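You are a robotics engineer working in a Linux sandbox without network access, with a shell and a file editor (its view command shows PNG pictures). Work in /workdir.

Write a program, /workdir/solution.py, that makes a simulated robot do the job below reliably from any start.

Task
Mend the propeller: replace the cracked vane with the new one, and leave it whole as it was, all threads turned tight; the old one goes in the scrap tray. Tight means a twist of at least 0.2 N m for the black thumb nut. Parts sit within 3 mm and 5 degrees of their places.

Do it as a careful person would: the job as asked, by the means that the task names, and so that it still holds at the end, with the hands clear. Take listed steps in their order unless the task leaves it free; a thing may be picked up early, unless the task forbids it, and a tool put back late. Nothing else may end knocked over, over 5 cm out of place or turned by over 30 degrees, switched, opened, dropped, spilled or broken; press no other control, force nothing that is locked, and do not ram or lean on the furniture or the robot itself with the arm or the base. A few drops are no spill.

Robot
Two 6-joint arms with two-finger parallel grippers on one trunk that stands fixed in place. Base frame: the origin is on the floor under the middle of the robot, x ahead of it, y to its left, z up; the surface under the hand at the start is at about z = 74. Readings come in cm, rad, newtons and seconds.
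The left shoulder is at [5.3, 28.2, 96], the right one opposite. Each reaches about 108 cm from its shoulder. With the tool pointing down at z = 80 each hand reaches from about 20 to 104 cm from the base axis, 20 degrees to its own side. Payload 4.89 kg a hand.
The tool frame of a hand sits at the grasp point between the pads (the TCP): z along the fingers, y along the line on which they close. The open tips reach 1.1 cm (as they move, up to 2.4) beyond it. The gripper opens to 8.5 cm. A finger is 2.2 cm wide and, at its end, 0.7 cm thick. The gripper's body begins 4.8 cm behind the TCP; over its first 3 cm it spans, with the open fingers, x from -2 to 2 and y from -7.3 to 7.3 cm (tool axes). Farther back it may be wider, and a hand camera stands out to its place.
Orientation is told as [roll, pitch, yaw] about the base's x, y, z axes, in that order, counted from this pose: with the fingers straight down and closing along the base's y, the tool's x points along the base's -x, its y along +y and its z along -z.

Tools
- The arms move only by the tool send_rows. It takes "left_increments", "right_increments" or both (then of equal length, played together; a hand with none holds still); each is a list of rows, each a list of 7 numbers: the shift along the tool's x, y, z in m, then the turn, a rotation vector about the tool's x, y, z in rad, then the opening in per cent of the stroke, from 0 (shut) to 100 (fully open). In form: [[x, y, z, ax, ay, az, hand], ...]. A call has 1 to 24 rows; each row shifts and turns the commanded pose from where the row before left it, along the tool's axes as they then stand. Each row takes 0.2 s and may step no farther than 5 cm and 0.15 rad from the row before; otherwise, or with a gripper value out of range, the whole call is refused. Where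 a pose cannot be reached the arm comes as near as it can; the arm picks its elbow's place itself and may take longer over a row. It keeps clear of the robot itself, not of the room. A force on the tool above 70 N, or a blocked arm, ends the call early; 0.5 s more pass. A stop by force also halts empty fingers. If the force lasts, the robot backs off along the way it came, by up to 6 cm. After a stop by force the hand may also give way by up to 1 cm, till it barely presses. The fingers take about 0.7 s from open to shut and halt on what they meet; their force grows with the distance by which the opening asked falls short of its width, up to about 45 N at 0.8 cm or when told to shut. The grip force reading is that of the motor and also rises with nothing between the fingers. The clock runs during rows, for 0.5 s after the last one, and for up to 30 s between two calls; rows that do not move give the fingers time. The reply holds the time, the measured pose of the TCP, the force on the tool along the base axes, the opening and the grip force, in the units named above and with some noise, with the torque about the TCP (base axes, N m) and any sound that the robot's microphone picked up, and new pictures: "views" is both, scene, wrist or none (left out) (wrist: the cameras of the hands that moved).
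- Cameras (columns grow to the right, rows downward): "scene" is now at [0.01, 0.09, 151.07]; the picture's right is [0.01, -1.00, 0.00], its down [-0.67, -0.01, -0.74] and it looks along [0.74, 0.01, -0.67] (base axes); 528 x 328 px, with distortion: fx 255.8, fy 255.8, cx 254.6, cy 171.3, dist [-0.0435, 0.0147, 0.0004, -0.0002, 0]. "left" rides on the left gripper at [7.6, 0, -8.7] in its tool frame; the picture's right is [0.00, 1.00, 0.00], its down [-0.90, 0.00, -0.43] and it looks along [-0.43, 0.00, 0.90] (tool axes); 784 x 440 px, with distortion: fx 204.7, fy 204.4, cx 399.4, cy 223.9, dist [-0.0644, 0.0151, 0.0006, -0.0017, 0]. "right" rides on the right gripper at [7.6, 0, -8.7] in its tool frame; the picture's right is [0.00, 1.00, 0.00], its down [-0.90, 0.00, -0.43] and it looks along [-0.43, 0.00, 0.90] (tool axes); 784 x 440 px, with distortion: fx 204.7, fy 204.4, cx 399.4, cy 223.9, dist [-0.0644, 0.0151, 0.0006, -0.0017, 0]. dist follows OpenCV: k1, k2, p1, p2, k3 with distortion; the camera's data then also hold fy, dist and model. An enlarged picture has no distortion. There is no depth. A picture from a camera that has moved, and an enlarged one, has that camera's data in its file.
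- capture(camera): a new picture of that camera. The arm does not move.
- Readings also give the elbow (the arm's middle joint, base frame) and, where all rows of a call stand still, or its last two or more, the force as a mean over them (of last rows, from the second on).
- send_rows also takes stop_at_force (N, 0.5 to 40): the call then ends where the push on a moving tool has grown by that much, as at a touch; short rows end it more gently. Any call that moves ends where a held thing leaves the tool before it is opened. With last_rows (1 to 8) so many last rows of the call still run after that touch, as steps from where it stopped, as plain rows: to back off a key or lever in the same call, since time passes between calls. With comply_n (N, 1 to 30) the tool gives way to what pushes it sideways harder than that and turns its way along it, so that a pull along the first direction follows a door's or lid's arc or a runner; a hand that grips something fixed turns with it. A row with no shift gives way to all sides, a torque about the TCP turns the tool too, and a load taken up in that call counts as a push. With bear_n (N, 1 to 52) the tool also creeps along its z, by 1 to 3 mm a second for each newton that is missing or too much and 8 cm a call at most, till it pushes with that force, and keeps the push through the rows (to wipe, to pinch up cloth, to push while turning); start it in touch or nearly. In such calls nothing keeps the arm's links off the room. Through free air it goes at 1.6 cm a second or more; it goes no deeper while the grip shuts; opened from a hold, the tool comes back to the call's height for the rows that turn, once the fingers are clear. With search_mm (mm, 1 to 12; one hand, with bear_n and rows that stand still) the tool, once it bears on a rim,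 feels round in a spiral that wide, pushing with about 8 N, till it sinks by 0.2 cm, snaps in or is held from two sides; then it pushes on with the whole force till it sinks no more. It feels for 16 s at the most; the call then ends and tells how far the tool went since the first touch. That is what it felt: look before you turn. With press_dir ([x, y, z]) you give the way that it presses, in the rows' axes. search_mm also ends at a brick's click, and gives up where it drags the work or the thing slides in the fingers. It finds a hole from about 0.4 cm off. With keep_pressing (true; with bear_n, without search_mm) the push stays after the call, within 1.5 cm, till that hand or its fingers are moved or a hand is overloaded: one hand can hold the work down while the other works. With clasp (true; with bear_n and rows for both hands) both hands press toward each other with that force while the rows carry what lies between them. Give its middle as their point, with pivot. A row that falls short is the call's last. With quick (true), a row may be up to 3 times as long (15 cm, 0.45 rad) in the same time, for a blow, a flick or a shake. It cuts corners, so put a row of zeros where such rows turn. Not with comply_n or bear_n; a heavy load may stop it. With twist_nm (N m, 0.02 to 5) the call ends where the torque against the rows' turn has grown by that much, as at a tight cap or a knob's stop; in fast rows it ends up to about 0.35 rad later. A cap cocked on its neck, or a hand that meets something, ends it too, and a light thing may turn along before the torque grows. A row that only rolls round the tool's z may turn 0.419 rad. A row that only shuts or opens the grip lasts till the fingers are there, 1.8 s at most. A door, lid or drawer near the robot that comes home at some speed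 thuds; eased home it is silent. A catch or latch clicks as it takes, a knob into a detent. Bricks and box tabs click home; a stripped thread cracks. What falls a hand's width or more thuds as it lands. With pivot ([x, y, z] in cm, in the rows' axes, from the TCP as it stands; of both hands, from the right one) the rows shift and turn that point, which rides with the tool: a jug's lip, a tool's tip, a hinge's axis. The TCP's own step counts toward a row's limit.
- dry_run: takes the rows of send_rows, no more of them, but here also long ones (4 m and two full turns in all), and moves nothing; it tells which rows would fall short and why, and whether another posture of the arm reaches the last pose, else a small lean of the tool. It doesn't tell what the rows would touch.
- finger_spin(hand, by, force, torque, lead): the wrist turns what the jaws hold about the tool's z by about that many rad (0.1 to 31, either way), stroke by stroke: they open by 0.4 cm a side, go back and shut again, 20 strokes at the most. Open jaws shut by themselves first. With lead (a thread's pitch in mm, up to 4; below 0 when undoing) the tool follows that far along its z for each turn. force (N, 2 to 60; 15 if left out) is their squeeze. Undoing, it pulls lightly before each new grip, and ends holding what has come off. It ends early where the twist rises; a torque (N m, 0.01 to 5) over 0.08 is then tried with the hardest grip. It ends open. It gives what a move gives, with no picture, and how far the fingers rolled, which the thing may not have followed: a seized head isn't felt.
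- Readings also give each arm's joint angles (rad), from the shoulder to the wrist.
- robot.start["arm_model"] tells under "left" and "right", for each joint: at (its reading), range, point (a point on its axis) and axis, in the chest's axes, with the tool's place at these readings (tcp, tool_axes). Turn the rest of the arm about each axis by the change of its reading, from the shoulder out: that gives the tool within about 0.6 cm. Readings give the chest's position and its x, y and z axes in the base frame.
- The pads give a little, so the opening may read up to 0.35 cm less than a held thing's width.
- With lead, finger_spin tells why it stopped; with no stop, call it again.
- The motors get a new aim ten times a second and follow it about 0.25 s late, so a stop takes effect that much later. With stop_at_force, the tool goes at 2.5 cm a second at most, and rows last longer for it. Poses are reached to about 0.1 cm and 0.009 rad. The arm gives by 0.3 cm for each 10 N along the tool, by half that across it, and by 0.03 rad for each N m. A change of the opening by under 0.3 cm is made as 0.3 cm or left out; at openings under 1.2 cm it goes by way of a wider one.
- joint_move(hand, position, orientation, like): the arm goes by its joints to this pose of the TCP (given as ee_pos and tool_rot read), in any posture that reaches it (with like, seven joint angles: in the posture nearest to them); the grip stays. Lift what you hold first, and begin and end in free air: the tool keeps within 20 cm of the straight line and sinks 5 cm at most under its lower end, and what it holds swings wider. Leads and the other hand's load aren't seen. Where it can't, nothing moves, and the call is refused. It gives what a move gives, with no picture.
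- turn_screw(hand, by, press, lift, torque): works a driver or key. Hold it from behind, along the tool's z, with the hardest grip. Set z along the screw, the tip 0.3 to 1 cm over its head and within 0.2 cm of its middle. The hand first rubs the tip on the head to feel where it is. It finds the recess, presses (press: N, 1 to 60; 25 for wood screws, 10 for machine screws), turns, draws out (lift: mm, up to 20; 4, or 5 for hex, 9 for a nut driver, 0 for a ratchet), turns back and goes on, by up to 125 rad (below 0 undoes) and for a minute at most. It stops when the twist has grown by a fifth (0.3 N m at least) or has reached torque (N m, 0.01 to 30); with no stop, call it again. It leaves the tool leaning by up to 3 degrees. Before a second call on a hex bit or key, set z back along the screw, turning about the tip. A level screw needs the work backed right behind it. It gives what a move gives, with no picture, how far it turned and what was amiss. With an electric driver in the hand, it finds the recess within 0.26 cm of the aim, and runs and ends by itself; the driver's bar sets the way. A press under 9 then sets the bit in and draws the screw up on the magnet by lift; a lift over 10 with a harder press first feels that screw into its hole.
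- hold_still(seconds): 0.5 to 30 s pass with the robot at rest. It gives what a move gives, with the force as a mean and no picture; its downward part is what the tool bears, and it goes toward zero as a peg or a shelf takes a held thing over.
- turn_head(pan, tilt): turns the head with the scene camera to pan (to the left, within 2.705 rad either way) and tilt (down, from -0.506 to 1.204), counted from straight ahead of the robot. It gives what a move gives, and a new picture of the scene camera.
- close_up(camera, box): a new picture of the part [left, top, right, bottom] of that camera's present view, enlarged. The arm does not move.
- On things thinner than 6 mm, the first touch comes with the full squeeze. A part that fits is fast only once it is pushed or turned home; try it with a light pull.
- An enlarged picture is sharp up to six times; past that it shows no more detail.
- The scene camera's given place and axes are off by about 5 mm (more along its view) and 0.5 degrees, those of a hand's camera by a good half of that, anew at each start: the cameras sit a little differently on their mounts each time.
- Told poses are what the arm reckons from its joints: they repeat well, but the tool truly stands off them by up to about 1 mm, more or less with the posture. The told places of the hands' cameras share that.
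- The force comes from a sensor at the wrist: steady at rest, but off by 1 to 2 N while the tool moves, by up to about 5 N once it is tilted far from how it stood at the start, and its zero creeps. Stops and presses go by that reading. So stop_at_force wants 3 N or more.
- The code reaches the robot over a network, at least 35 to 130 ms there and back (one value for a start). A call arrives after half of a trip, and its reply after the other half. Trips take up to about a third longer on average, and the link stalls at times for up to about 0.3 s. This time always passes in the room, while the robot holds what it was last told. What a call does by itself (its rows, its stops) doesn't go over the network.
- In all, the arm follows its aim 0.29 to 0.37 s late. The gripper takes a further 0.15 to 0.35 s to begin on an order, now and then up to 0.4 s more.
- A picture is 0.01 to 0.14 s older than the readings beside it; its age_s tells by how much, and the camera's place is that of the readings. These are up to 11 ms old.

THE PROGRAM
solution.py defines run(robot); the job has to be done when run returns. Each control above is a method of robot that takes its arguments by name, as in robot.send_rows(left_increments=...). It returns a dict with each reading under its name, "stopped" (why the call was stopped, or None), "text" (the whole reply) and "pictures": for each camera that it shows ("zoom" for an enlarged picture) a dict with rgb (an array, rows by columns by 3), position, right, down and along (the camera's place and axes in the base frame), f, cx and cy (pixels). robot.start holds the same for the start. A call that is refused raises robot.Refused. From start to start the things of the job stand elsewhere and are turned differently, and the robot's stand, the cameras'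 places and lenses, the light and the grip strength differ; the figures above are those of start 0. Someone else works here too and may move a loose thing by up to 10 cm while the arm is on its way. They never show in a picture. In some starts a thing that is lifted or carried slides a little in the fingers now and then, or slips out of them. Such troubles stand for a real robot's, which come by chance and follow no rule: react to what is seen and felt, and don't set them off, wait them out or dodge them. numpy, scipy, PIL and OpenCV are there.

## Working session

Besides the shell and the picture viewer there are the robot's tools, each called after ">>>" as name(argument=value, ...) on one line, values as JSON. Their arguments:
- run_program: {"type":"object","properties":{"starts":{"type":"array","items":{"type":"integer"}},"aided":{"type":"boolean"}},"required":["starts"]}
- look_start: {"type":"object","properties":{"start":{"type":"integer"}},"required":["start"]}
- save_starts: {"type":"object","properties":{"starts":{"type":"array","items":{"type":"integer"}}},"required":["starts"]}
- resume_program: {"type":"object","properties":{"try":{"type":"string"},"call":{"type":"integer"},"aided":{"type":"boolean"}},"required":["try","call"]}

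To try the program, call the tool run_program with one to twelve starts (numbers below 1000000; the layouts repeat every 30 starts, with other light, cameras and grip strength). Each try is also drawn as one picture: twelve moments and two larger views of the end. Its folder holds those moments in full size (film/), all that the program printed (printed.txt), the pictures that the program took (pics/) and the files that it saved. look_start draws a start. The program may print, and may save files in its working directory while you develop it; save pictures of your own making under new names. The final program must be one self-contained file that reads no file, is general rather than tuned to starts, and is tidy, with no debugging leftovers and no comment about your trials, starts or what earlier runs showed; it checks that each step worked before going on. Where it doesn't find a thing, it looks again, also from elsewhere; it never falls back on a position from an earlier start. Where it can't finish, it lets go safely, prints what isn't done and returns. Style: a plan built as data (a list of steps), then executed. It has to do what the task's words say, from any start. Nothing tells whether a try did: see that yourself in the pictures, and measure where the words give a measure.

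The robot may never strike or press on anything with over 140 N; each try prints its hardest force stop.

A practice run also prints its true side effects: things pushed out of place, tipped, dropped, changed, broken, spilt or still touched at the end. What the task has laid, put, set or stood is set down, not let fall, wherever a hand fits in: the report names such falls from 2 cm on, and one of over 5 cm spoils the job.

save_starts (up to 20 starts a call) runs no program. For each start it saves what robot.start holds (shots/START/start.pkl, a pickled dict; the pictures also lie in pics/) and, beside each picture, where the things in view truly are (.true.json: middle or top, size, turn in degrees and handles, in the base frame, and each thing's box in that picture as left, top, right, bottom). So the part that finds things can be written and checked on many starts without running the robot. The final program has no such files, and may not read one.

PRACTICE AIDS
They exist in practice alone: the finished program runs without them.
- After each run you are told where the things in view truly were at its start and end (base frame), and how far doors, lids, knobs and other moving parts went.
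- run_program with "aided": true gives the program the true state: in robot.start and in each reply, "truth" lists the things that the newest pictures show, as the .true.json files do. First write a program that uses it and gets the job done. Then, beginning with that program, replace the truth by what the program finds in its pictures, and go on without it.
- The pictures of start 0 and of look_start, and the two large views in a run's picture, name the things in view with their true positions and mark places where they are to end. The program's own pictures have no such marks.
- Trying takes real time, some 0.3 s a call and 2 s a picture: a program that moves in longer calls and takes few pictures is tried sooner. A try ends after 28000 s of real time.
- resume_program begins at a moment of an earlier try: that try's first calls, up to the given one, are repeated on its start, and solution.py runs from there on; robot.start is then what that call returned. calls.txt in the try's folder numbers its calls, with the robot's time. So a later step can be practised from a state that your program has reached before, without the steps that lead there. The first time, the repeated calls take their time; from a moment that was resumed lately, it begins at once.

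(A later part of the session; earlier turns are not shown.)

View /tmp/m.png

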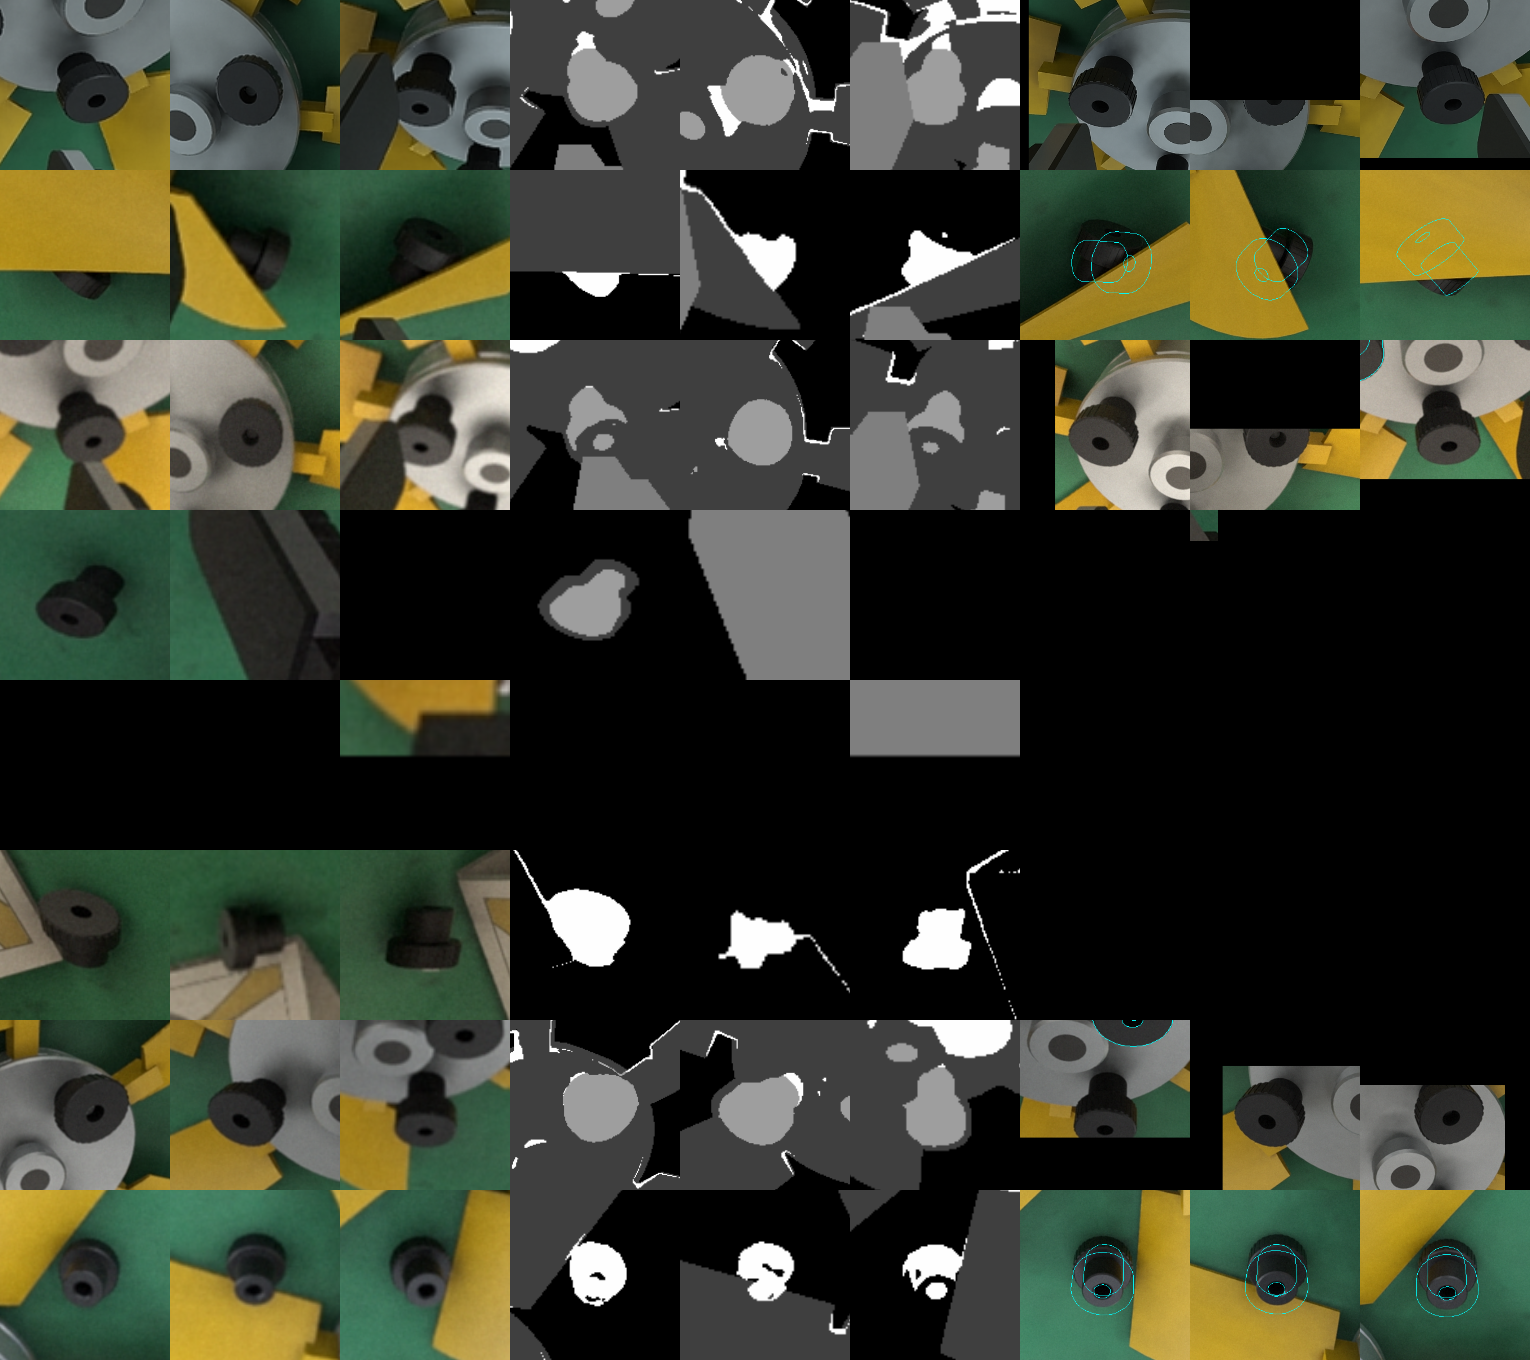

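```bash
cd /workdir; ls; wc -l src/*.py src_v1/*.py; cat mk.sh; ls dev; ls runs | tail -30
```

```text
dev
main.py
mk.sh
pics
runs
shots
solution.py
src
src_v1
start0
   249 src/a_base.py
   300 src/b_vision.py
   281 src/c_arm.py
   245 src/d_things.py
   958 src/e_job.py
   202 src_v1/a_base.py
   258 src_v1/b_vision.py
   285 src_v1/c_arm.py
   171 src_v1/d_things.py
   768 src_v1/e_job.py
  3717 total
#!/bin/bash
cd /workdir; cat src/a_base.py src/b_vision.py src/c_arm.py src/d_things.py src/e_job.py > main.py
if [ "$1" = final ]; then cp main.py solution.py; else cat main.py dev/debug.py "$@" > solution.py; fi
python -c "import ast;ast.parse(open('solution.py').read())"; python -m pyflakes main.py 2>/dev/null
C0.npy
ba.py
col.py
debug.py
e1.py
e10.py
e11.py
e12.py
e2.py
e3.py
e4.py
e5.py
e6.py
e7.py
e8.py
e9.py
ed.py
geo.py
h1.py
h2.py
h3.py
h4.py
inject.py
lib0.py
loc.py
mkresume.py
mont.py
pic.py
reach.py
s1.py
t1.py
t2.py
t3.py
t4.py
t5.py
t6.py
t7.py
t8.py
vis.py
x_par.py
x_resume.py
018_start3
018_start5
018_start6
018_start7
018_start9
019_start5
020_start5
021_start10
021_start11
021_start12
021_start13
021_start14
021_start15
021_start16
021_start17
021_start3
021_start6
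021_start7
021_start8
022_start15
023_start15
024_start15
025_start11
025_start12
025_start14
025_start16
025_start18
025_start19
025_start20
025_start21
```

```bash
cd /workdir; cat src/a_base.py src/b_vision.py
```

```text
"""Mend the propeller: swap its cracked vane for the new one and screw it together again.

Lengths are in cm and angles in rad.  A pose is a 4 x 4 matrix in the base frame.
"""
import itertools
import math
from collections import namedtuple

import cv2
import numpy as np
from scipy.ndimage import gaussian_filter1d
from scipy.optimize import least_squares
from scipy.spatial import ConvexHull, Delaunay, cKDTree
from scipy.spatial.transform import Rotation

# ------------------------------------------------------------------ dimensions

BENCH = 74.0
HUB_RADIUS, HUB_TOP = 5.18, 2.2
STUD_CIRCLE, STUD_TOP, STUD_WIDTH = 3.8, 4.6, 0.66
ROOT_CIRCLE, ROOT_FLOOR, ROOT_HEIGHT, NECK_WIDTH = 2.6, 0.7, 1.6, 1.0
PROPELLER_RADIUS = 15.2
PLATE_SEAT, PLATE_THICK, BOSS_TOP, BOSS_WIDTH = 2.3, 0.55, 1.86, 2.98
NUT_SEAT, NUT_HEIGHT, NUT_WIDTH = 2.89, 2.24, 2.44
THREAD_PITCH, THREAD_LENGTH = 0.1, 0.63
TRAY_LENGTH, TRAY_WIDTH, TRAY_RIM, TRAY_FLOOR = 19.0, 13.0, 3.5, 0.4
FULL_GAP = 8.53
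LEAN_LIMITS, SIDE_LIMIT = (-0.55, 0.87), 0.6
SIXTH = math.pi / 3
UP = np.array([0.0, 0.0, 1.0])


class Trouble(Exception):
    """A step could not be done."""


class Lost(Trouble):
    """The held thing has left the fingers, or was never caught."""


# -------------------------------------------------------------------- geometry

def turned(vector):
    return Rotation.from_rotvec(vector).as_matrix()


def pose(x=0.0, y=0.0, z=0.0, yaw=0.0, pitch=0.0, roll=0.0):
    result = np.eye(4)
    result[:3, :3] = Rotation.from_euler("xyz", [roll, pitch, yaw]).as_matrix()
    result[:3, 3] = x, y, z
    return result


def twist(six):
    """The pose made of a shift and a rotation vector."""
    result = np.eye(4)
    result[:3, :3] = turned(six[3:])
    result[:3, 3] = six[:3]
    return result


def untwist(frame):
    return np.r_[frame[:3, 3], Rotation.from_matrix(frame[:3, :3]).as_rotvec()]


def inverse(frame):
    return np.linalg.inv(frame)


def apply(frame, points):
    return np.asarray(points, float) @ frame[:3, :3].T + frame[:3, 3]


def place(frame):
    return frame[:3, 3].copy()


def heading(frame):
    return math.atan2(frame[1, 0], frame[0, 0])


def tilt(frame):
    return math.acos(np.clip(frame[2, 2], -1, 1))


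def raised(frame, height):
    return pose(z=height) @ frame


def at_height(frame, z):
    return raised(frame, z - frame[2, 3])


def wrap(angle):
    return (angle + math.pi) % (2 * math.pi) - math.pi


def bearing(start, end):
    return math.atan2(end[1] - start[1], end[0] - start[0])


def apart(a, b):
    """Distance in the plan view."""
    return math.hypot(a[0] - b[0], a[1] - b[1])


FINGERS_DOWN = np.diag([-1.0, 1.0, -1.0, 1.0])


def tool(point, yaw, lean=0.0):
    """A tool pose.  The camera lies behind the fingers as seen along yaw; lean tips the wrist forward."""
    return pose(*point, yaw=yaw, pitch=lean) @ FINGERS_DOWN


def tool_yaw(frame):
    return math.atan2(-frame[0, 1], frame[1, 1])


def levelled(held):
    """The tool's attitude that brings a held thing as near to upright as a hand may lean over the bench."""
    up = (FINGERS_DOWN @ held)[:3, 2]
    lean = np.clip(math.atan2(-up[0], up[2]), *LEAN_LIMITS)
    side = np.clip(math.asin(np.clip(up[1], -1, 1)), -SIDE_LIMIT, SIDE_LIMIT)
    return pose(roll=side) @ pose(pitch=lean) @ FINGERS_DOWN


def finger_length(gap):
    return float(np.interp(gap, [0, 1.2, 2.4, 4, 7, FULL_GAP], [2.44, 2.48, 2.44, 2.28, 1.63, 1.16]))


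# ---------------------------------------------------------------------- shapes

# A part is a convex body.  Its ink names the picture channel in which its outline shows;
# it is hidden by the parts of its own layer and above.
Part = namedtuple("Part", "points ink layer")


def ring(radius, z, count=40):
    angles = np.linspace(0, 2 * math.pi, count, endpoint=False)
    return np.c_[radius * np.cos(angles), radius * np.sin(angles), np.full(count, z)]


def box(xs, ys, zs):
    return np.array([[x, y, z] for x in xs for y in ys for z in zs], float)


def grown(points, margin):
    outward = points - points.mean(0)
    return points + margin * outward / np.linalg.norm(outward, axis=1, keepdims=True)


def cylinder(radius, bottom, top):
    return np.r_[ring(radius, bottom), ring(radius, top)]


def surface(bodies, spacing):
    """Points spread over the faces of convex bodies."""
    points = []
    for body in bodies:
        for a, b, c in body[ConvexHull(body, qhull_options="QJ").simplices]:
            count = math.ceil(1.5 * max(map(np.linalg.norm, (b - a, c - a, c - b))) / spacing)
            i, j = np.triu_indices(count + 1)
            points.append(a + np.outer(i / count, b - a) + np.outer(1 - j / count, c - a))
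    points = np.concatenate(points)
    return points[np.unique(np.round(points / spacing), axis=0, return_index=True)[1]]


def moved(parts, frame):
    return [part._replace(points=apply(frame, part.points)) for part in parts]


def blade_point(along, across):
    """A point of the blade's upper face; along runs from 0 to 1 and across from -1 to 1."""
    u = 3.82 + along * (8.0 + 0.65 * (1 - across ** 2))
    return [u, across * (1.8 + 1.09 * along), 0.9 + 0.05 * along + 1.07 * across]


def vane_parts(sunk=0.0):
    """The origin is under the back of the root and x runs to the tip; sunk is the root's hidden depth."""
    top, half = ROOT_HEIGHT, NECK_WIDTH / 2
    root = [[u, side * width, z] for u, width in ((0, 1.0), (2.0, half)) for side in (-1, 1) for z in (sunk, top)]
    face = np.array([blade_point(a, b) for a in (0, 1) for b in np.linspace(-1, 1, 7)])
    return [Part(np.array(root), "yellow", 2),
            Part(box((1.8, 2.9), (-half, half), (sunk, top)), "yellow", 2),
            Part(box((2.8, 4.14), (-half, half), (0, top)), "yellow", 2),
            Part(np.r_[face, face - 0.18 * UP], "blade", 1)]


def plate_parts(holes):
    """The origin is under the middle and x runs to the first hole."""
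    parts = [Part(ring(HUB_RADIUS, PLATE_THICK - 0.1), "grey", 3),
             Part(cylinder(1.5, PLATE_THICK, BOSS_TOP), None, 4),
             Part(ring(0.695, BOSS_TOP), "black", 5)]
    if holes:
        parts += [Part(apply(stud_pose(k), ring(0.345, PLATE_THICK, 16)), "hole", 4) for k in range(3)]
    return parts


def nut_parts():
    head = np.r_[ring(1.23, 1.33), ring(1.23, NUT_HEIGHT - 0.07), ring(1.16, NUT_HEIGHT)]
    return [Part(head, "black", 6), Part(cylinder(0.81, 0, 1.4), "black", 6),
            Part(ring(0.33, NUT_HEIGHT, 16), "bore", 7)]


def tray_parts():
    return [Part(box((-0.5, 0.5), (-0.5, 0.5), (0, 1)) * [TRAY_LENGTH, TRAY_WIDTH, TRAY_RIM], "red", 0)]


SAGGING = pose(x=2.4, z=0.78) @ pose(pitch=0.058, roll=-0.055) @ pose(x=-2.4, z=-0.75)
LYING = pose(z=0.6, pitch=0.105, roll=-0.37)
PINCH_LEAN = 0.4


def pinch(vane, above=0.0):
    """The tool pose that takes a vane by the top of its neck, the camera straight over the root."""
    return vane @ tool([3.35, 0, 1.0 + above], 0, PINCH_LEAN) @ pose(x=1.1, z=-2.47)


def slot_pose(k, loose=False):
    """Where vane k sits in the hub, whose x runs along the vane that is to be changed; a loose vane sags."""
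    return pose(yaw=k * SIXTH) @ pose(x=ROOT_CIRCLE, z=ROOT_FLOOR) @ (SAGGING if loose else np.eye(4))


def stud_pose(k, z=0.0):
    return pose(yaw=2 * k * SIXTH) @ pose(x=STUD_CIRCLE, z=z)


def hand_bodies(gap):
    """Convex bodies that cover a gripper, in its tool frame."""
    tip, half = finger_length(gap), gap / 2
    bodies = [box((-2.3, 2.3), (-4.2, 4.2), (-7.5, -4.9))]
    for side in (-1, 1):
        inner = side * (half - 0.04)
        bodies += [box((-1.14, 1.14), (inner, side * (half + 0.8)), (tip + 0.04, tip - 4)),
                   box((-0.9, 0.9), (inner, side * (half + 1.4)), (tip - 0.6, tip - 5)),
                   np.r_[box((-2, 2), (inner, side * (half + 3.0)), (tip - 3.9,)),
                         box((-2, 2), (side * 0.5, side * 7.6), (-6.5,))]]
    return bodies


def clearance(frame, gap, obstacles):
    """The least room between a gripper at this pose and the bench or the obstacles' points."""
    local = apply(inverse(frame), obstacles[np.linalg.norm(obstacles - place(frame), axis=1) < 11])
    room = 1.0
    for body in hand_bodies(gap):
        faces = ConvexHull(body).equations
        outside = (local @ faces[:, :3].T + faces[:, 3]).max(1)
        room = min(room, outside.min(initial=1.0), apply(frame, body)[:, 2].min() - BENCH)
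    return room


# ---------------------------------------------------------------------- vision

class View:
    """A picture, its camera, and the bodies that stand in its way."""

    def __init__(self, picture, correction=None, screens=()):
        self.rgb = picture["rgb"].astype(np.float32)
        self.told = np.eye(4)
        self.told[:3] = np.column_stack([picture[key] for key in ("right", "down", "along", "position")])
        self.camera = self.told if correction is None else self.told @ correction
        self.reaches = (1.2, 0.7, 0.4) if correction is None else (0.8, 0.4, 0.2, 0.12)
        self.focal = np.array([picture["f"], picture.get("fy", picture["f"])])
        self.centre = np.array([picture["cx"], picture["cy"]])
        self.distortion = picture.get("dist")
        self.clear = np.ones(self.rgb.shape[:2], np.uint8)
        self.inks = {}
        self.screen(screens)

    def screen(self, bodies):
        """Leave out the parts of the picture that these convex bodies cover."""
        for body in bodies:
            if apply(inverse(self.camera), body)[:, 2].min() > 1:
                fill(self.clear, self.project(body), 0)

    def project(self, points, camera=None):
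        local = apply(inverse(self.camera if camera is None else camera), points)
        flat = local[..., :2] / np.maximum(local[..., 2:], 0.3)
        if self.distortion is not None:
            k1, k2, p1, p2, k3 = self.distortion
            x, y = np.clip(flat[..., 0], -4, 4), np.clip(flat[..., 1], -4, 4)
            r2 = x * x + y * y
            gain = 1 + r2 * (k1 + r2 * (k2 + r2 * k3))
            flat = np.stack([x * gain + 2 * p1 * x * y + p2 * (r2 + 2 * x * x),
                             y * gain + 2 * p2 * x * y + p1 * (r2 + 2 * y * y)], -1)
        return self.centre + self.focal * flat

    def scale(self, points):
        """Pixels per cm at these points."""
        return self.focal[0] / np.maximum(apply(inverse(self.camera), points)[..., 2], 0.3)

    def sharpness(self, points):
        """A measure of how well the picture shows these points; 0 where it does not."""
        pixels = self.project(np.atleast_2d(points))
        clear = self.sample(self.clear.astype(np.float32), pixels.reshape(-1, *pixels.shape[-2:])) > 0.99
        slant = 1 + np.sum(((pixels - self.centre) / self.focal) ** 2, -1)
        return np.squeeze(clear * self.scale(points) / slant)

    def ink(self, name):
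        """A channel that is about 1 higher inside a part of that ink than outside it."""
        if name not in self.inks:
            red, green, blue = cv2.split(self.rgb)
            if name in ("yellow", "blade"):
                channel = (red - blue) / 130
            elif name == "grey":
                channel = np.log(red + 25) * 1.3
            elif name == "bore":
                channel = -np.log(red + green + blue + 25) * 1.5
            elif name == "red":
                channel = np.log((red + 10) / (green + 10)) * 0.6
            else:
                channel = -np.log(red + green + blue + 45)
            self.inks[name] = channel
        return self.inks[name]

    def sample(self, image, pixels):
        pixels = np.clip(pixels, -1e4, 1e4).astype(np.float32)
        return cv2.remap(image, pixels[..., 0], pixels[..., 1], cv2.INTER_LINEAR)


def fill(image, pixels, value):
    hull = cv2.convexHull(np.round(np.clip(pixels, -8000, 8000) * 8).astype(np.int32))
    cv2.fillConvexPoly(image, hull, value, shift=3)


def colours(rgb):
    red, green, blue = np.moveaxis(rgb + 8.0, -1, 0)
    warm, cool = np.log(red / green), np.log(blue / green)
    glare = (green > 215) & (warm > 0) & (cool < -0.12)
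    return {"green": (warm < -0.2) & (cool < -0.04),
            "green or blue": warm < -0.2,
            "yellow": (warm > -0.05) & (warm < 0.6) & (cool < -0.5) & (red > 60) | glare,
            "red": (warm > 0.7) & (red > 45),
            "grey": (abs(warm) < 0.2) & (abs(cool) < 0.35) & (green > 55),
            "black": (warm > -0.2) & (np.maximum(red, np.maximum(green, blue)) < 72)}


class Plan:
    """Pictures laid onto a level plane: a map of colours, with rows along x and columns along y."""

    def __init__(self, views, centre, half, z, scale):
        self.scale, self.z = scale, z
        half = np.broadcast_to(half, 2)
        self.corner = np.array(centre[:2]) - half
        rows, columns = np.indices((2 * half * scale).astype(int) + 1)
        self.points = np.dstack([self.corner[0] + rows / scale, self.corner[1] + columns / scale,
                                 np.full(rows.shape, z)])
        self.seen = np.zeros(rows.shape, bool)
        rgb = np.zeros(rows.shape + (3,), np.float32)
        sharpest = np.zeros(rows.shape)
        for view in views:
            pixels, sharpness = view.project(self.points), view.sharpness(self.points)
            better = sharpness > sharpest
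            blur = max(0.5, 0.4 * float(view.scale([*centre[:2], z])) / scale)
            rgb[better] = view.sample(cv2.GaussianBlur(view.rgb, (0, 0), min(blur, 6)), pixels)[better]
            sharpest[better] = sharpness[better]
            self.seen |= better
        self.rgb = rgb
        self.colour = {name: mask & self.seen for name, mask in colours(rgb).items()}

    def hide(self, mask):
        self.seen &= ~mask
        self.colour = {name: found & self.seen for name, found in self.colour.items()}

    def match(self, patches, yaws, allowed, ground, fringe):
        """The best (score, pose) for patches [(points, colour)] with the ground's colour beyond their fringe."""
        size = int((max(np.hypot(*points[:, :2].T).max() for points, _ in patches) + fringe + 2) * self.scale)
        best = (-1.0, None)

        def count(mask, canvas):
            return cv2.filter2D(mask.astype(np.float32), -1, canvas.astype(np.float32),
                                borderType=cv2.BORDER_CONSTANT)

        for yaw in yaws:
            stencil = {}
            for points, colour in patches:
                canvas = stencil.setdefault(colour, np.zeros((2 * size + 1,) * 2, np.uint8))
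                fill(canvas, size + apply(pose(yaw=yaw), points)[:, 1::-1] * self.scale, 1)
            body = np.max(list(stencil.values()), 0)
            distance = cv2.distanceTransform(1 - body, cv2.DIST_L2, 5) / self.scale
            border = (distance > fringe) & (distance < fringe + 1.4)
            inside = sum(count(self.colour[name], canvas) for name, canvas in stencil.items())
            inside /= count(self.seen, body) + 0.2 * body.sum()
            around = count(self.colour[ground], border) / (count(self.seen, border) + 0.2 * border.sum())
            score = cv2.GaussianBlur(1.44 * inside * around, (0, 0), 0.1 + 0.6 * fringe * self.scale)
            score[~allowed] = -1
            cell = np.unravel_index(score.argmax(), score.shape)
            if score[cell] > best[0]:
                best = (float(score[cell]), pose(*self.points[cell][:2], BENCH, yaw))
        return best

    def within(self, point, distance):
        return np.hypot(self.points[..., 0] - point[0], self.points[..., 1] - point[1]) <= distance


def outline(view, parts, frame):
    """Visible outline points of the parts: (ink, points in the parts' frame, outward normals in the picture)."""
    shapes = [view.project(apply(frame, part.points)) for part in parts]
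    height, width = view.clear.shape
    polygons = [cv2.convexHull(shape.astype(np.float32), returnPoints=False)[:, 0] for shape in shapes]
    for index, part in enumerate(parts):
        if part.ink is None:
            continue
        first, second = polygons[index], np.roll(polygons[index], -1)
        sides = shapes[index][second] - shapes[index][first]
        lengths = np.linalg.norm(sides, axis=1) + 1e-9
        run = np.r_[0, np.cumsum(lengths)]
        scale = float(view.scale(apply(frame, part.points.mean(0))))
        stations = np.linspace(0, run[-1], int(np.clip(run[-1] / max(3, 0.15 * scale), 12, 70)), endpoint=False)
        stations += 0.5 * stations[1]
        side = np.searchsorted(run, stations) - 1
        share = ((stations - run[side]) / lengths[side])[:, None]
        points = part.points[first[side]] * (1 - share) + part.points[second[side]] * share
        pixels = view.project(apply(frame, points))
        normals = (sides / lengths[:, None])[side] @ [[0, -1], [1, 0]]
        normals *= np.sign(np.sum(normals * (pixels - shapes[index].mean(0)), 1))[:, None]
        mask = view.clear.copy()
        for other, shape in zip(parts, shapes):
            if other is not part and (other.layer >= part.layer or {other.ink, part.ink} == {"yellow", "blade"}):
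                fill(mask, shape, 0)
        keep = np.all((pixels > 4) & (pixels < [width - 5, height - 5]), 1)
        for step in (1.5, 1.5 + 0.12 * scale):
            keep &= view.sample(mask, (pixels + step * normals)[None])[0] > 0
        if keep.any():
            yield part.ink, points[keep], normals[keep]


def find_edges(view, ink, pixels, normals, reach):
    """How far along its normal each outline point's edge lies, in pixels; NaN where none shows."""
    steps = np.linspace(-1, 1, 41)
    reach = np.maximum(reach, 3.0)
    line = pixels[:, None] + (reach[:, None] * steps * 1.25)[..., None] * normals[:, None]
    across = (normals @ [[0, 1], [-1, 0]])[:, None]
    profile = np.mean([view.sample(view.ink(ink), line + k * across) for k in (-1.5, 0, 1.5)], 0)
    spacing = float(np.median(reach)) * 1.25 / 20
    width = max(1.0, 1.1 / spacing)
    drop = -gaussian_filter1d(profile, width, axis=1, order=1, mode="nearest") * width * 2.5
    peak = np.clip((drop * (1 - 0.6 * steps ** 2)).argmax(1), 1, 39)
    rows = np.arange(len(peak))
    before, here, after = drop[rows, peak - 1], drop[rows, peak], drop[rows, peak + 1]
    fraction = np.clip(0.5 * (after - before) / np.maximum(2 * here - before - after, 1e-6), -1, 1)
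    offsets = (peak + fraction - 20) / 20 * reach * 1.25
    return np.where((here > 0.12) & (abs(offsets) < 1.1 * reach), offsets, np.nan)


Fit = namedtuple("Fit", "pose share count correction")
WEIGHTS = {"blade": 0.25, "black": 1.5, "hole": 1.5, "bore": 1.5}
CAMERA_SPREAD = np.array([0.3, 0.3, 0.4, 0.006, 0.006, 0.006])


def fit(views, parts, start, spread, reaches=(0.5, 0.25, 0.12), calibrate=False):
    """Lay the parts' outline on the edges in the views.

    spread says how far each of the six freedoms may be off start, in the parts' frame (0 holds it).
    share tells how much of the visible outline was found.  calibrate also solves for the camera's mount.
    """
    spread = np.r_[spread, CAMERA_SPREAD if calibrate else np.zeros(6)]
    loose = spread > 0
    values = np.zeros(12)
    mount = inverse(views[0].told) @ views[0].camera

    def misses(free, marks):
        trial = np.zeros(12)
        trial[loose] = free
        frame, correction = start @ twist(trial[:6]), mount @ twist(trial[6:])
        return np.concatenate([np.sum((view.project(apply(frame, points), view.told @ correction) - targets)
                                      * normals, 1) / scale for view, points, normals, targets, scale in marks])

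    share = count = 0
    for reach in reaches:
        frame, marks, weights, count = start @ twist(values[:6]), [], [], 0
        for view in views:
            view.camera = view.told @ mount @ twist(values[6:])
            for ink, points, normals in outline(view, parts, frame):
                pixels, scale = view.project(apply(frame, points)), view.scale(apply(frame, points))
                slack = 0.3 if ink == "blade" else 0
                offsets = find_edges(view, ink, pixels, normals, max(reach, slack) * scale)
                found = ~np.isnan(offsets)
                count += len(found)
                marks.append((view, points[found], normals[found],
                              (pixels + offsets[:, None] * normals)[found], scale[found]))
                weights.append(np.full(found.sum(), WEIGHTS.get(ink, 1.0)))
        if sum(map(len, weights)) < 8:
            return Fit(frame, 0.0, count, mount)
        weights = np.concatenate(weights)
        noise = 0.3 * reach

        def cost(free):
            errors = misses(free, marks) * weights / noise
            softened = np.sign(errors) * np.sqrt(np.log1p(errors ** 2))
            return np.r_[softened, free / spread[loose]]

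        values[loose] = least_squares(cost, values[loose], x_scale=spread[loose], max_nfev=20).x
        share = float(np.sum(abs(misses(values[loose], marks)) * np.minimum(weights, 1) < 0.6 * reach)) / count
    return Fit(start @ twist(values[:6]), share, count, mount @ twist(values[6:]))


def novelty(view, colour, known):
    """A picture that is high where the colour shows though no known body of it stands, and low where it lacks."""
    explained, covered = np.zeros((2,) + view.clear.shape, np.uint8)
    for points, shade in known:
        if apply(inverse(view.camera), points)[:, 2].min() > 1:
            for mask in (covered, explained)[:1 + (shade == colour)]:
                fill(mask, view.project(grown(points, 0.15)), 1)
    shows = colours(cv2.GaussianBlur(view.rgb, (0, 0), 1.0))[colour]
    value = np.where(shows, np.where(explained, 0.25, 1.0), np.where(covered, -0.5, -1.0))
    return (value * view.clear).astype(np.float32)


def guess_poses(views, images, points, near, distance, steepest):
    """Poses, the likeliest first, at which a body's points fall on the high parts of the images: [(score, pose)]."""
    random = np.random.default_rng(0)
    middle, count = points.mean(0), 12000
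    size = np.linalg.norm(points - middle, axis=1).max()
    spots = np.c_[near[:2] + random.uniform(-distance, distance, (count, 2)), random.uniform(-1, 3, count)]
    tilts = np.arccos(random.uniform(math.cos(steepest), 1, count))
    yaws = random.uniform(-math.pi, math.pi, (2, count))
    turns = Rotation.from_euler("ZYZ", np.c_[yaws[0], tilts, yaws[1]]).as_matrix()
    for step in np.geomspace(0.4 * math.sqrt(size), 0.05, 12):
        spots[:, 2] = np.clip(spots[:, 2], 0, 3.6)
        offsets = (points - middle) @ turns.transpose(0, 2, 1)
        centres = np.c_[spots[:, :2], BENCH + spots[:, 2] - offsets[..., 2].min(1)]
        blurred = [cv2.GaussianBlur(image, (0, 0), max(0.7, 0.5 * step * float(view.scale(near))))
                   for view, image in zip(views, images)]
        scores = np.mean([view.sample(image, view.project(centres[:, None] + offsets)).mean(1)
                          for view, image in zip(views, blurred)], 0)
        scores[turns[:, 2, 2] < math.cos(steepest)] = -1
        order = np.argsort(-scores)
        kinds = np.round(np.c_[centres / size, 2.5 * turns[:, :, 2]])[order]
        best = order[np.sort(np.unique(kinds, axis=0, return_index=True)[1])[:40]]
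        guesses = [(scores[k], pose(*centres[k]) @ twist(np.r_[0, 0, 0, cv2.Rodrigues(turns[k])[0][:, 0]])
                    @ pose(*-middle)) for k in best]
        parents = np.repeat(best, 60)
        noise = step * random.normal(size=(len(parents), 6)) * (np.arange(len(parents)) % 60 > 0)[:, None]
        noise *= random.uniform(0.2, 1, (len(parents), 1))
        spots, turns = spots[parents] + noise[:, :3], turned(noise[:, 3:] * 1.5 / size) @ turns[parents]
    return guesses


def crack_share(view, vane):
    """How much of the blade is covered by dark lines; None if too little of it is in sight."""
    face = np.array([[blade_point(a, b) for b in np.linspace(-0.8, 0.8, 5)] for a in np.linspace(0.1, 0.92, 5)])
    pixels = view.project(apply(vane, cv2.resize(face, (90, 150))))
    seen = view.sample(view.clear, pixels) > 0
    if seen.mean() < 0.6:
        return None
    red = cv2.GaussianBlur(view.sample(view.rgb[..., 0], pixels), (0, 0), 0.7)
    around = cv2.morphologyEx(red, cv2.MORPH_CLOSE, np.ones((9, 9), np.uint8))
    return float(np.mean(((red < 0.68 * around) & (around > 60))[seen]))
```

```bash
cd /workdir; cat src/c_arm.py
```

```text
# ------------------------------------------------------------------------ arms

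ROW_SHIFT, ROW_TURN, ROW_ROLL, CALL_ROWS = 4.8, 0.145, 0.415, 24
STILL = np.zeros(6)
JOINTS = [0, 1, 3, 4, 5, 6]
ELBOW_BEND = 0.28


class Body:
    """The robot, its newest readings and its two arms."""

    def __init__(self, robot):
        self.robot = robot
        self.readings = dict(robot.start)
        self.left, self.right = Arm(self, "left"), Arm(self, "right")

    def call(self, control, **arguments):
        try:
            reply = getattr(self.robot, control)(**arguments)
        except self.robot.Refused as refusal:
            raise Trouble(f"{control} was refused: {refusal}") from refusal
        self.readings.update(reply)
        return reply

    def screens(self, cargo=True):
        """The bodies that may stand in a camera's way."""
        arms = (self.left, self.right)
        bodies = [apply(arm.pose, body) for arm in arms for body in hand_bodies(arm.gap)]
        return bodies + [apply(arm.cargo_pose, grown(part.points, 0.25))
                         for arm in arms if cargo and arm.cargo for part in arm.cargo.parts()]

    def other(self, arm):
        return self.left if arm is self.right else self.right


class Arm:
    def __init__(self, body, side):
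        self.body, self.side = body, side
        start = body.robot.start
        model = start["arm_model"][side]
        chest = np.eye(4)
        chest[:3] = np.column_stack([*start["chest axes"], start["chest position"]])
        self.rest_angles = np.array(model["at"])[JOINTS]
        self.limits = np.array(model["range"])[JOINTS]
        self.axes = np.array(model["axis"])[JOINTS] @ chest[:3, :3].T
        self.pivots = apply(chest, np.array(model["point"])[JOINTS])
        self.shoulder = self.pivots[0]
        self.rest = self.pose
        self.lens = View(start["pictures"][side])
        self.mount = inverse(self.rest) @ self.lens.told
        self.correction, self.asked_gap = None, FULL_GAP
        self.cargo = self.held = None       # the thing in the fingers, and its pose in the tool frame

    def reading(self, name):
        return np.array(self.body.readings[f"{self.side}_{name}"], float)

    @property
    def pose(self):
        return pose(*self.reading("ee_pos"), *self.reading("tool_rot")[::-1]) @ FINGERS_DOWN

    @property
    def gap(self):
        return float(self.reading("finger_gap"))

    @property
    def yaw(self):
        return tool_yaw(self.pose)

    def azimuth(self, point):
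        """The tool's yaw over this point with the last joint in the middle of its range."""
        sideways = (self.pivots[-1] - self.shoulder) @ self.axes[1]
        return bearing(self.shoulder, point) - math.asin(sideways / max(apart(self.shoulder, point), 20.0))

    def upright(self, point, z, turn=0.0):
        """The fingers-down pose over the point, turned from the middle of the last joint's range."""
        return tool([point[0], point[1], z], self.azimuth(point) + turn)

    # .................................................................... reach

    def forward(self, angles):
        chain, columns = np.eye(4), []
        for axis, pivot, change in zip(self.axes, self.pivots, angles - self.rest_angles):
            columns.append((chain[:3, :3] @ axis, apply(chain, pivot)))
            joint = np.eye(4)
            joint[:3, :3] = cv2.Rodrigues(axis * change)[0]
            joint[:3, 3] = pivot - joint[:3, :3] @ pivot
            chain = chain @ joint
        tip = chain @ self.rest
        axes, pivots = map(np.array, zip(*columns))
        return tip, np.c_[np.cross(axes, tip[:3, 3] - pivots) / 30, axes].T

    def solve(self, target):
        """Joint angles for the pose in the arm's usual posture, and what is left of the way there."""
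        angles = self.rest_angles.copy()
        swing = self.azimuth(place(target)) - self.azimuth(place(self.rest))
        angles[0] += swing * self.axes[0][2]
        angles[5] += wrap(tool_yaw(target) - tool_yaw(self.rest) - swing) * self.axes[5][2]
        for _ in range(40):
            tip, jacobian = self.forward(angles)
            miss = np.r_[(target[:3, 3] - tip[:3, 3]) / 30, cv2.Rodrigues(target[:3, :3] @ tip[:3, :3].T)[0][:, 0]]
            if np.linalg.norm(miss) < 1e-3:
                break
            step = np.linalg.solve(jacobian.T @ jacobian + 1e-3 * np.eye(6), jacobian.T @ miss)
            angles += step * min(1.0, 0.4 / abs(step).max())
            angles[2] = max(angles[2], 0.1)
        angles[5] = wrap(angles[5])
        return angles, float(np.linalg.norm(miss))

    def stretches_to(self, target):
        angles, miss = self.solve(target)
        return miss < 2e-3 and angles[2] > ELBOW_BEND

    def reaches(self, *targets, spare=0.05):
        """Whether the arm gets to all these poses with room left in every joint."""
        def within_limits(angles):
            return np.all((angles > self.limits[:, 0] + spare) & (angles < self.limits[:, 1] - spare))

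        return all(apart(self.shoulder, place(target) - 24 * target[:3, 2]) < 96 and self.stretches_to(target)
                   and within_limits(self.solve(target)[0]) for target in targets)

    def drawn_in(self, frame):
        """The pose, shifted toward the shoulder as far as it has to be to lie within reach."""
        inward = bearing(place(frame), self.shoulder)
        shifted = (pose(pull * math.cos(inward), pull * math.sin(inward)) @ frame for pull in np.arange(0, 25, 0.5))
        return next(filter(self.stretches_to, shifted), frame)

    # ................................................................... moving

    def send(self, rows, **options):
        """Play rows of [shift in cm, turn] at the opening last asked; tell why they stopped, if they did."""
        opening = 100 * min(self.asked_gap, FULL_GAP) / FULL_GAP
        rows = [[*map(float, np.array(row[:3]) / 100), *map(float, row[3:]), opening] for row in rows]
        stopped = None
        for first in range(0, len(rows), CALL_ROWS):
            reply = self.body.call("send_rows", **{f"{self.side}_increments": rows[first:first + CALL_ROWS]},
                                   **options)
            stopped = reply["stopped"]
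            if stopped:
                break
        if self.cargo:
            if stopped and "left the tool" in stopped:
                self.body.call("hold_still", seconds=1.0)
            if self.gap < 0.6 * self.cargo.width:
                thing, self.cargo = self.cargo, None
                thing.dropped(self.pose @ self.held)
                raise Lost(f"the {thing.name} slipped out of the fingers")
        return stopped

    def leg(self, start, end, step, wrist):
        """Poses along a straight line, turning the way that the last joint allows."""
        first, last = tool_yaw(start), tool_yaw(end)
        turn = wrap(last - first)
        angles = self.solve(end)[0]
        joint_turn = (angles[0] - wrist[0]) * self.axes[0][2] + (angles[5] - wrist[1]) * self.axes[5][2]
        turn += 2 * math.pi * round((joint_turn - turn) / (2 * math.pi))
        lean = turned(-first * UP) @ start[:3, :3]
        change = Rotation.from_matrix(lean.T @ turned(-last * UP) @ end[:3, :3]).as_rotvec()
        shift, swing = place(end) - place(start), abs(turn) + np.linalg.norm(change)
        count = max(1, math.ceil(max(np.linalg.norm(shift) / step, swing / ROW_TURN)))
        poses = []
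        for share in np.arange(1, count) / count:
            between = pose(*(place(start) + share * shift))
            between[:3, :3] = turned((first + share * turn) * UP) @ lean @ turned(share * change)
            poses.append(self.drawn_in(between) if swing > 0.3 else between)
        return poses + [end], angles[[0, 5]]

    def path(self, targets, step):
        poses, wrist = [self.pose], self.reading("joint angles")[[0, 6]]
        for target in targets:
            leg, wrist = self.leg(poses[-1], target, step, wrist)
            poses += leg
        return poses

    def follow(self, poses, **options):
        """Go through the poses, the first of which is the present one."""
        rows = []
        for before, after in zip(poses, poses[1:]):
            row = untwist(inverse(before) @ after)
            count = max(1, math.ceil(np.linalg.norm(row[:3]) / ROW_SHIFT))
            rows += [np.r_[row[:3] / count, 0, 0, 0]] * (count - 1) + [np.r_[row[:3] / count, row[3:]]]
        return self.send(rows if options else rows + [STILL], **options)

    def miss(self, target):
        return float(np.linalg.norm(place(target) - place(self.pose)))

    def move(self, *targets, step=4.0, gap=None):
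        """Go through free air."""
        if gap is not None:
            self.asked_gap = gap
        self.travel(self.path(targets, step))

    def travel(self, poses):
        stopped = self.follow(poses)
        if stopped and "left the tool" not in stopped:
            raise Trouble(f"the {self.side} arm was {stopped}")
        if 0.4 < self.miss(poses[-1]) < 3.0:
            self.follow(self.path(poses[-1:], 1.0))
        if self.miss(poses[-1]) > 1.0:
            raise Trouble(f"the {self.side} arm did not get to {np.round(place(poses[-1]))}")

    def settle(self, target, within, tries=5):
        """Close in on the pose, as far as the plan view goes."""
        for _ in range(tries):
            if apart(place(target), place(self.pose)) < within and self.miss(target) < within + 0.12:
                return
            self.follow(self.path([target], 1.0))

    def feel(self, target, force=4.0, step=0.1):
        """Go slowly until something is touched; tell whether it was."""
        return bool(self.follow(self.path([target], step), stop_at_force=force))

    def wiggle_down(self, z):
        """Bear down lightly and sway from side to side until the tool is below z; tell whether it is."""
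        for sway in (0.12, 0.22, 0.22, 0.12):
            if self.pose[2, 3] > z:
                steps = np.diff(sway * np.sin(np.linspace(0, 4 * math.pi, 17)))
                self.send([[0, step, 0, 0, 0, 0] for step in steps], bear_n=4, press_dir=(-self.pose[2, :3]).tolist())
        return self.pose[2, 3] <= z

    def lift(self, z, step=1.5):
        if self.pose[2, 3] < z:
            self.move(at_height(self.pose, z), step=step)

    def roll(self, angle, gap, rise=0.0, pace=ROW_ROLL, **options):
        """Set the fingers, then turn the upright tool about itself; positive is clockwise from above."""
        wait = [] if gap == self.asked_gap else [STILL]
        self.asked_gap = gap
        count = max(1, math.ceil(abs(angle) / pace))
        return self.send(wait + [[0, 0, -rise / count, 0, 0, angle / count]] * count, **options)

    def room_to_roll(self, direction):
        """How far the last joint can still go, clockwise (1) or the other way (-1)."""
        return self.limits[5, 1] - 0.1 + direction * self.axes[5][2] * self.reading("joint angles")[6]

    def open(self, gap):
        self.asked_gap, self.cargo = gap, None
        self.send([STILL] * 2)

    def grip(self, width, slack=0.25):
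        self.asked_gap = 0.0
        self.send([STILL] * 2)
        if self.reading("finger_force") < 15 or self.gap > width + slack:
            self.body.call("hold_still", seconds=0.7)
        if abs(self.gap - width) > slack:
            raise Lost(f"the fingers shut to {self.gap:.1f} cm instead of {width:.1f}")

    def take(self, thing):
        """Note that the fingers now hold the thing, which lies where it was last seen."""
        self.cargo, self.held, thing.astray = thing, inverse(self.pose) @ thing.pose, True

    def carrying(self, frame):
        """The tool pose that puts the held thing at this pose."""
        return frame @ inverse(self.held)

    @property
    def cargo_pose(self):
        return self.pose @ self.held

    def load(self):
        """The downward pull on the tool at rest, N."""
        self.body.call("hold_still", seconds=0.6)
        return -float(self.reading("mean force")[2])

    # .................................................................. looking

    def view(self):
        picture = self.body.call("capture", camera=self.side)["pictures"][self.side]
        return View(picture, self.correction, self.body.screens())

    def look(self, point, radius, at_cargo=False):
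        """An enlarged picture of what lies within radius of the point."""
        camera = self.pose @ self.mount
        height, width = self.lens.clear.shape
        depth = max(apply(inverse(camera), point)[2], 1.0)
        half = np.clip(self.lens.focal[0] * radius / depth, height / 12, height / 2) * np.array([width / height, 1])
        middle = np.clip(self.lens.project(point, camera), half, [width, height] - half)
        corners = [int(round(value)) for value in (*(middle - half), *(middle + half))]
        picture = self.body.call("close_up", camera=self.side, box=corners)["pictures"]["zoom"]
        return View(picture, self.correction, self.body.screens(cargo=not at_cargo))
```

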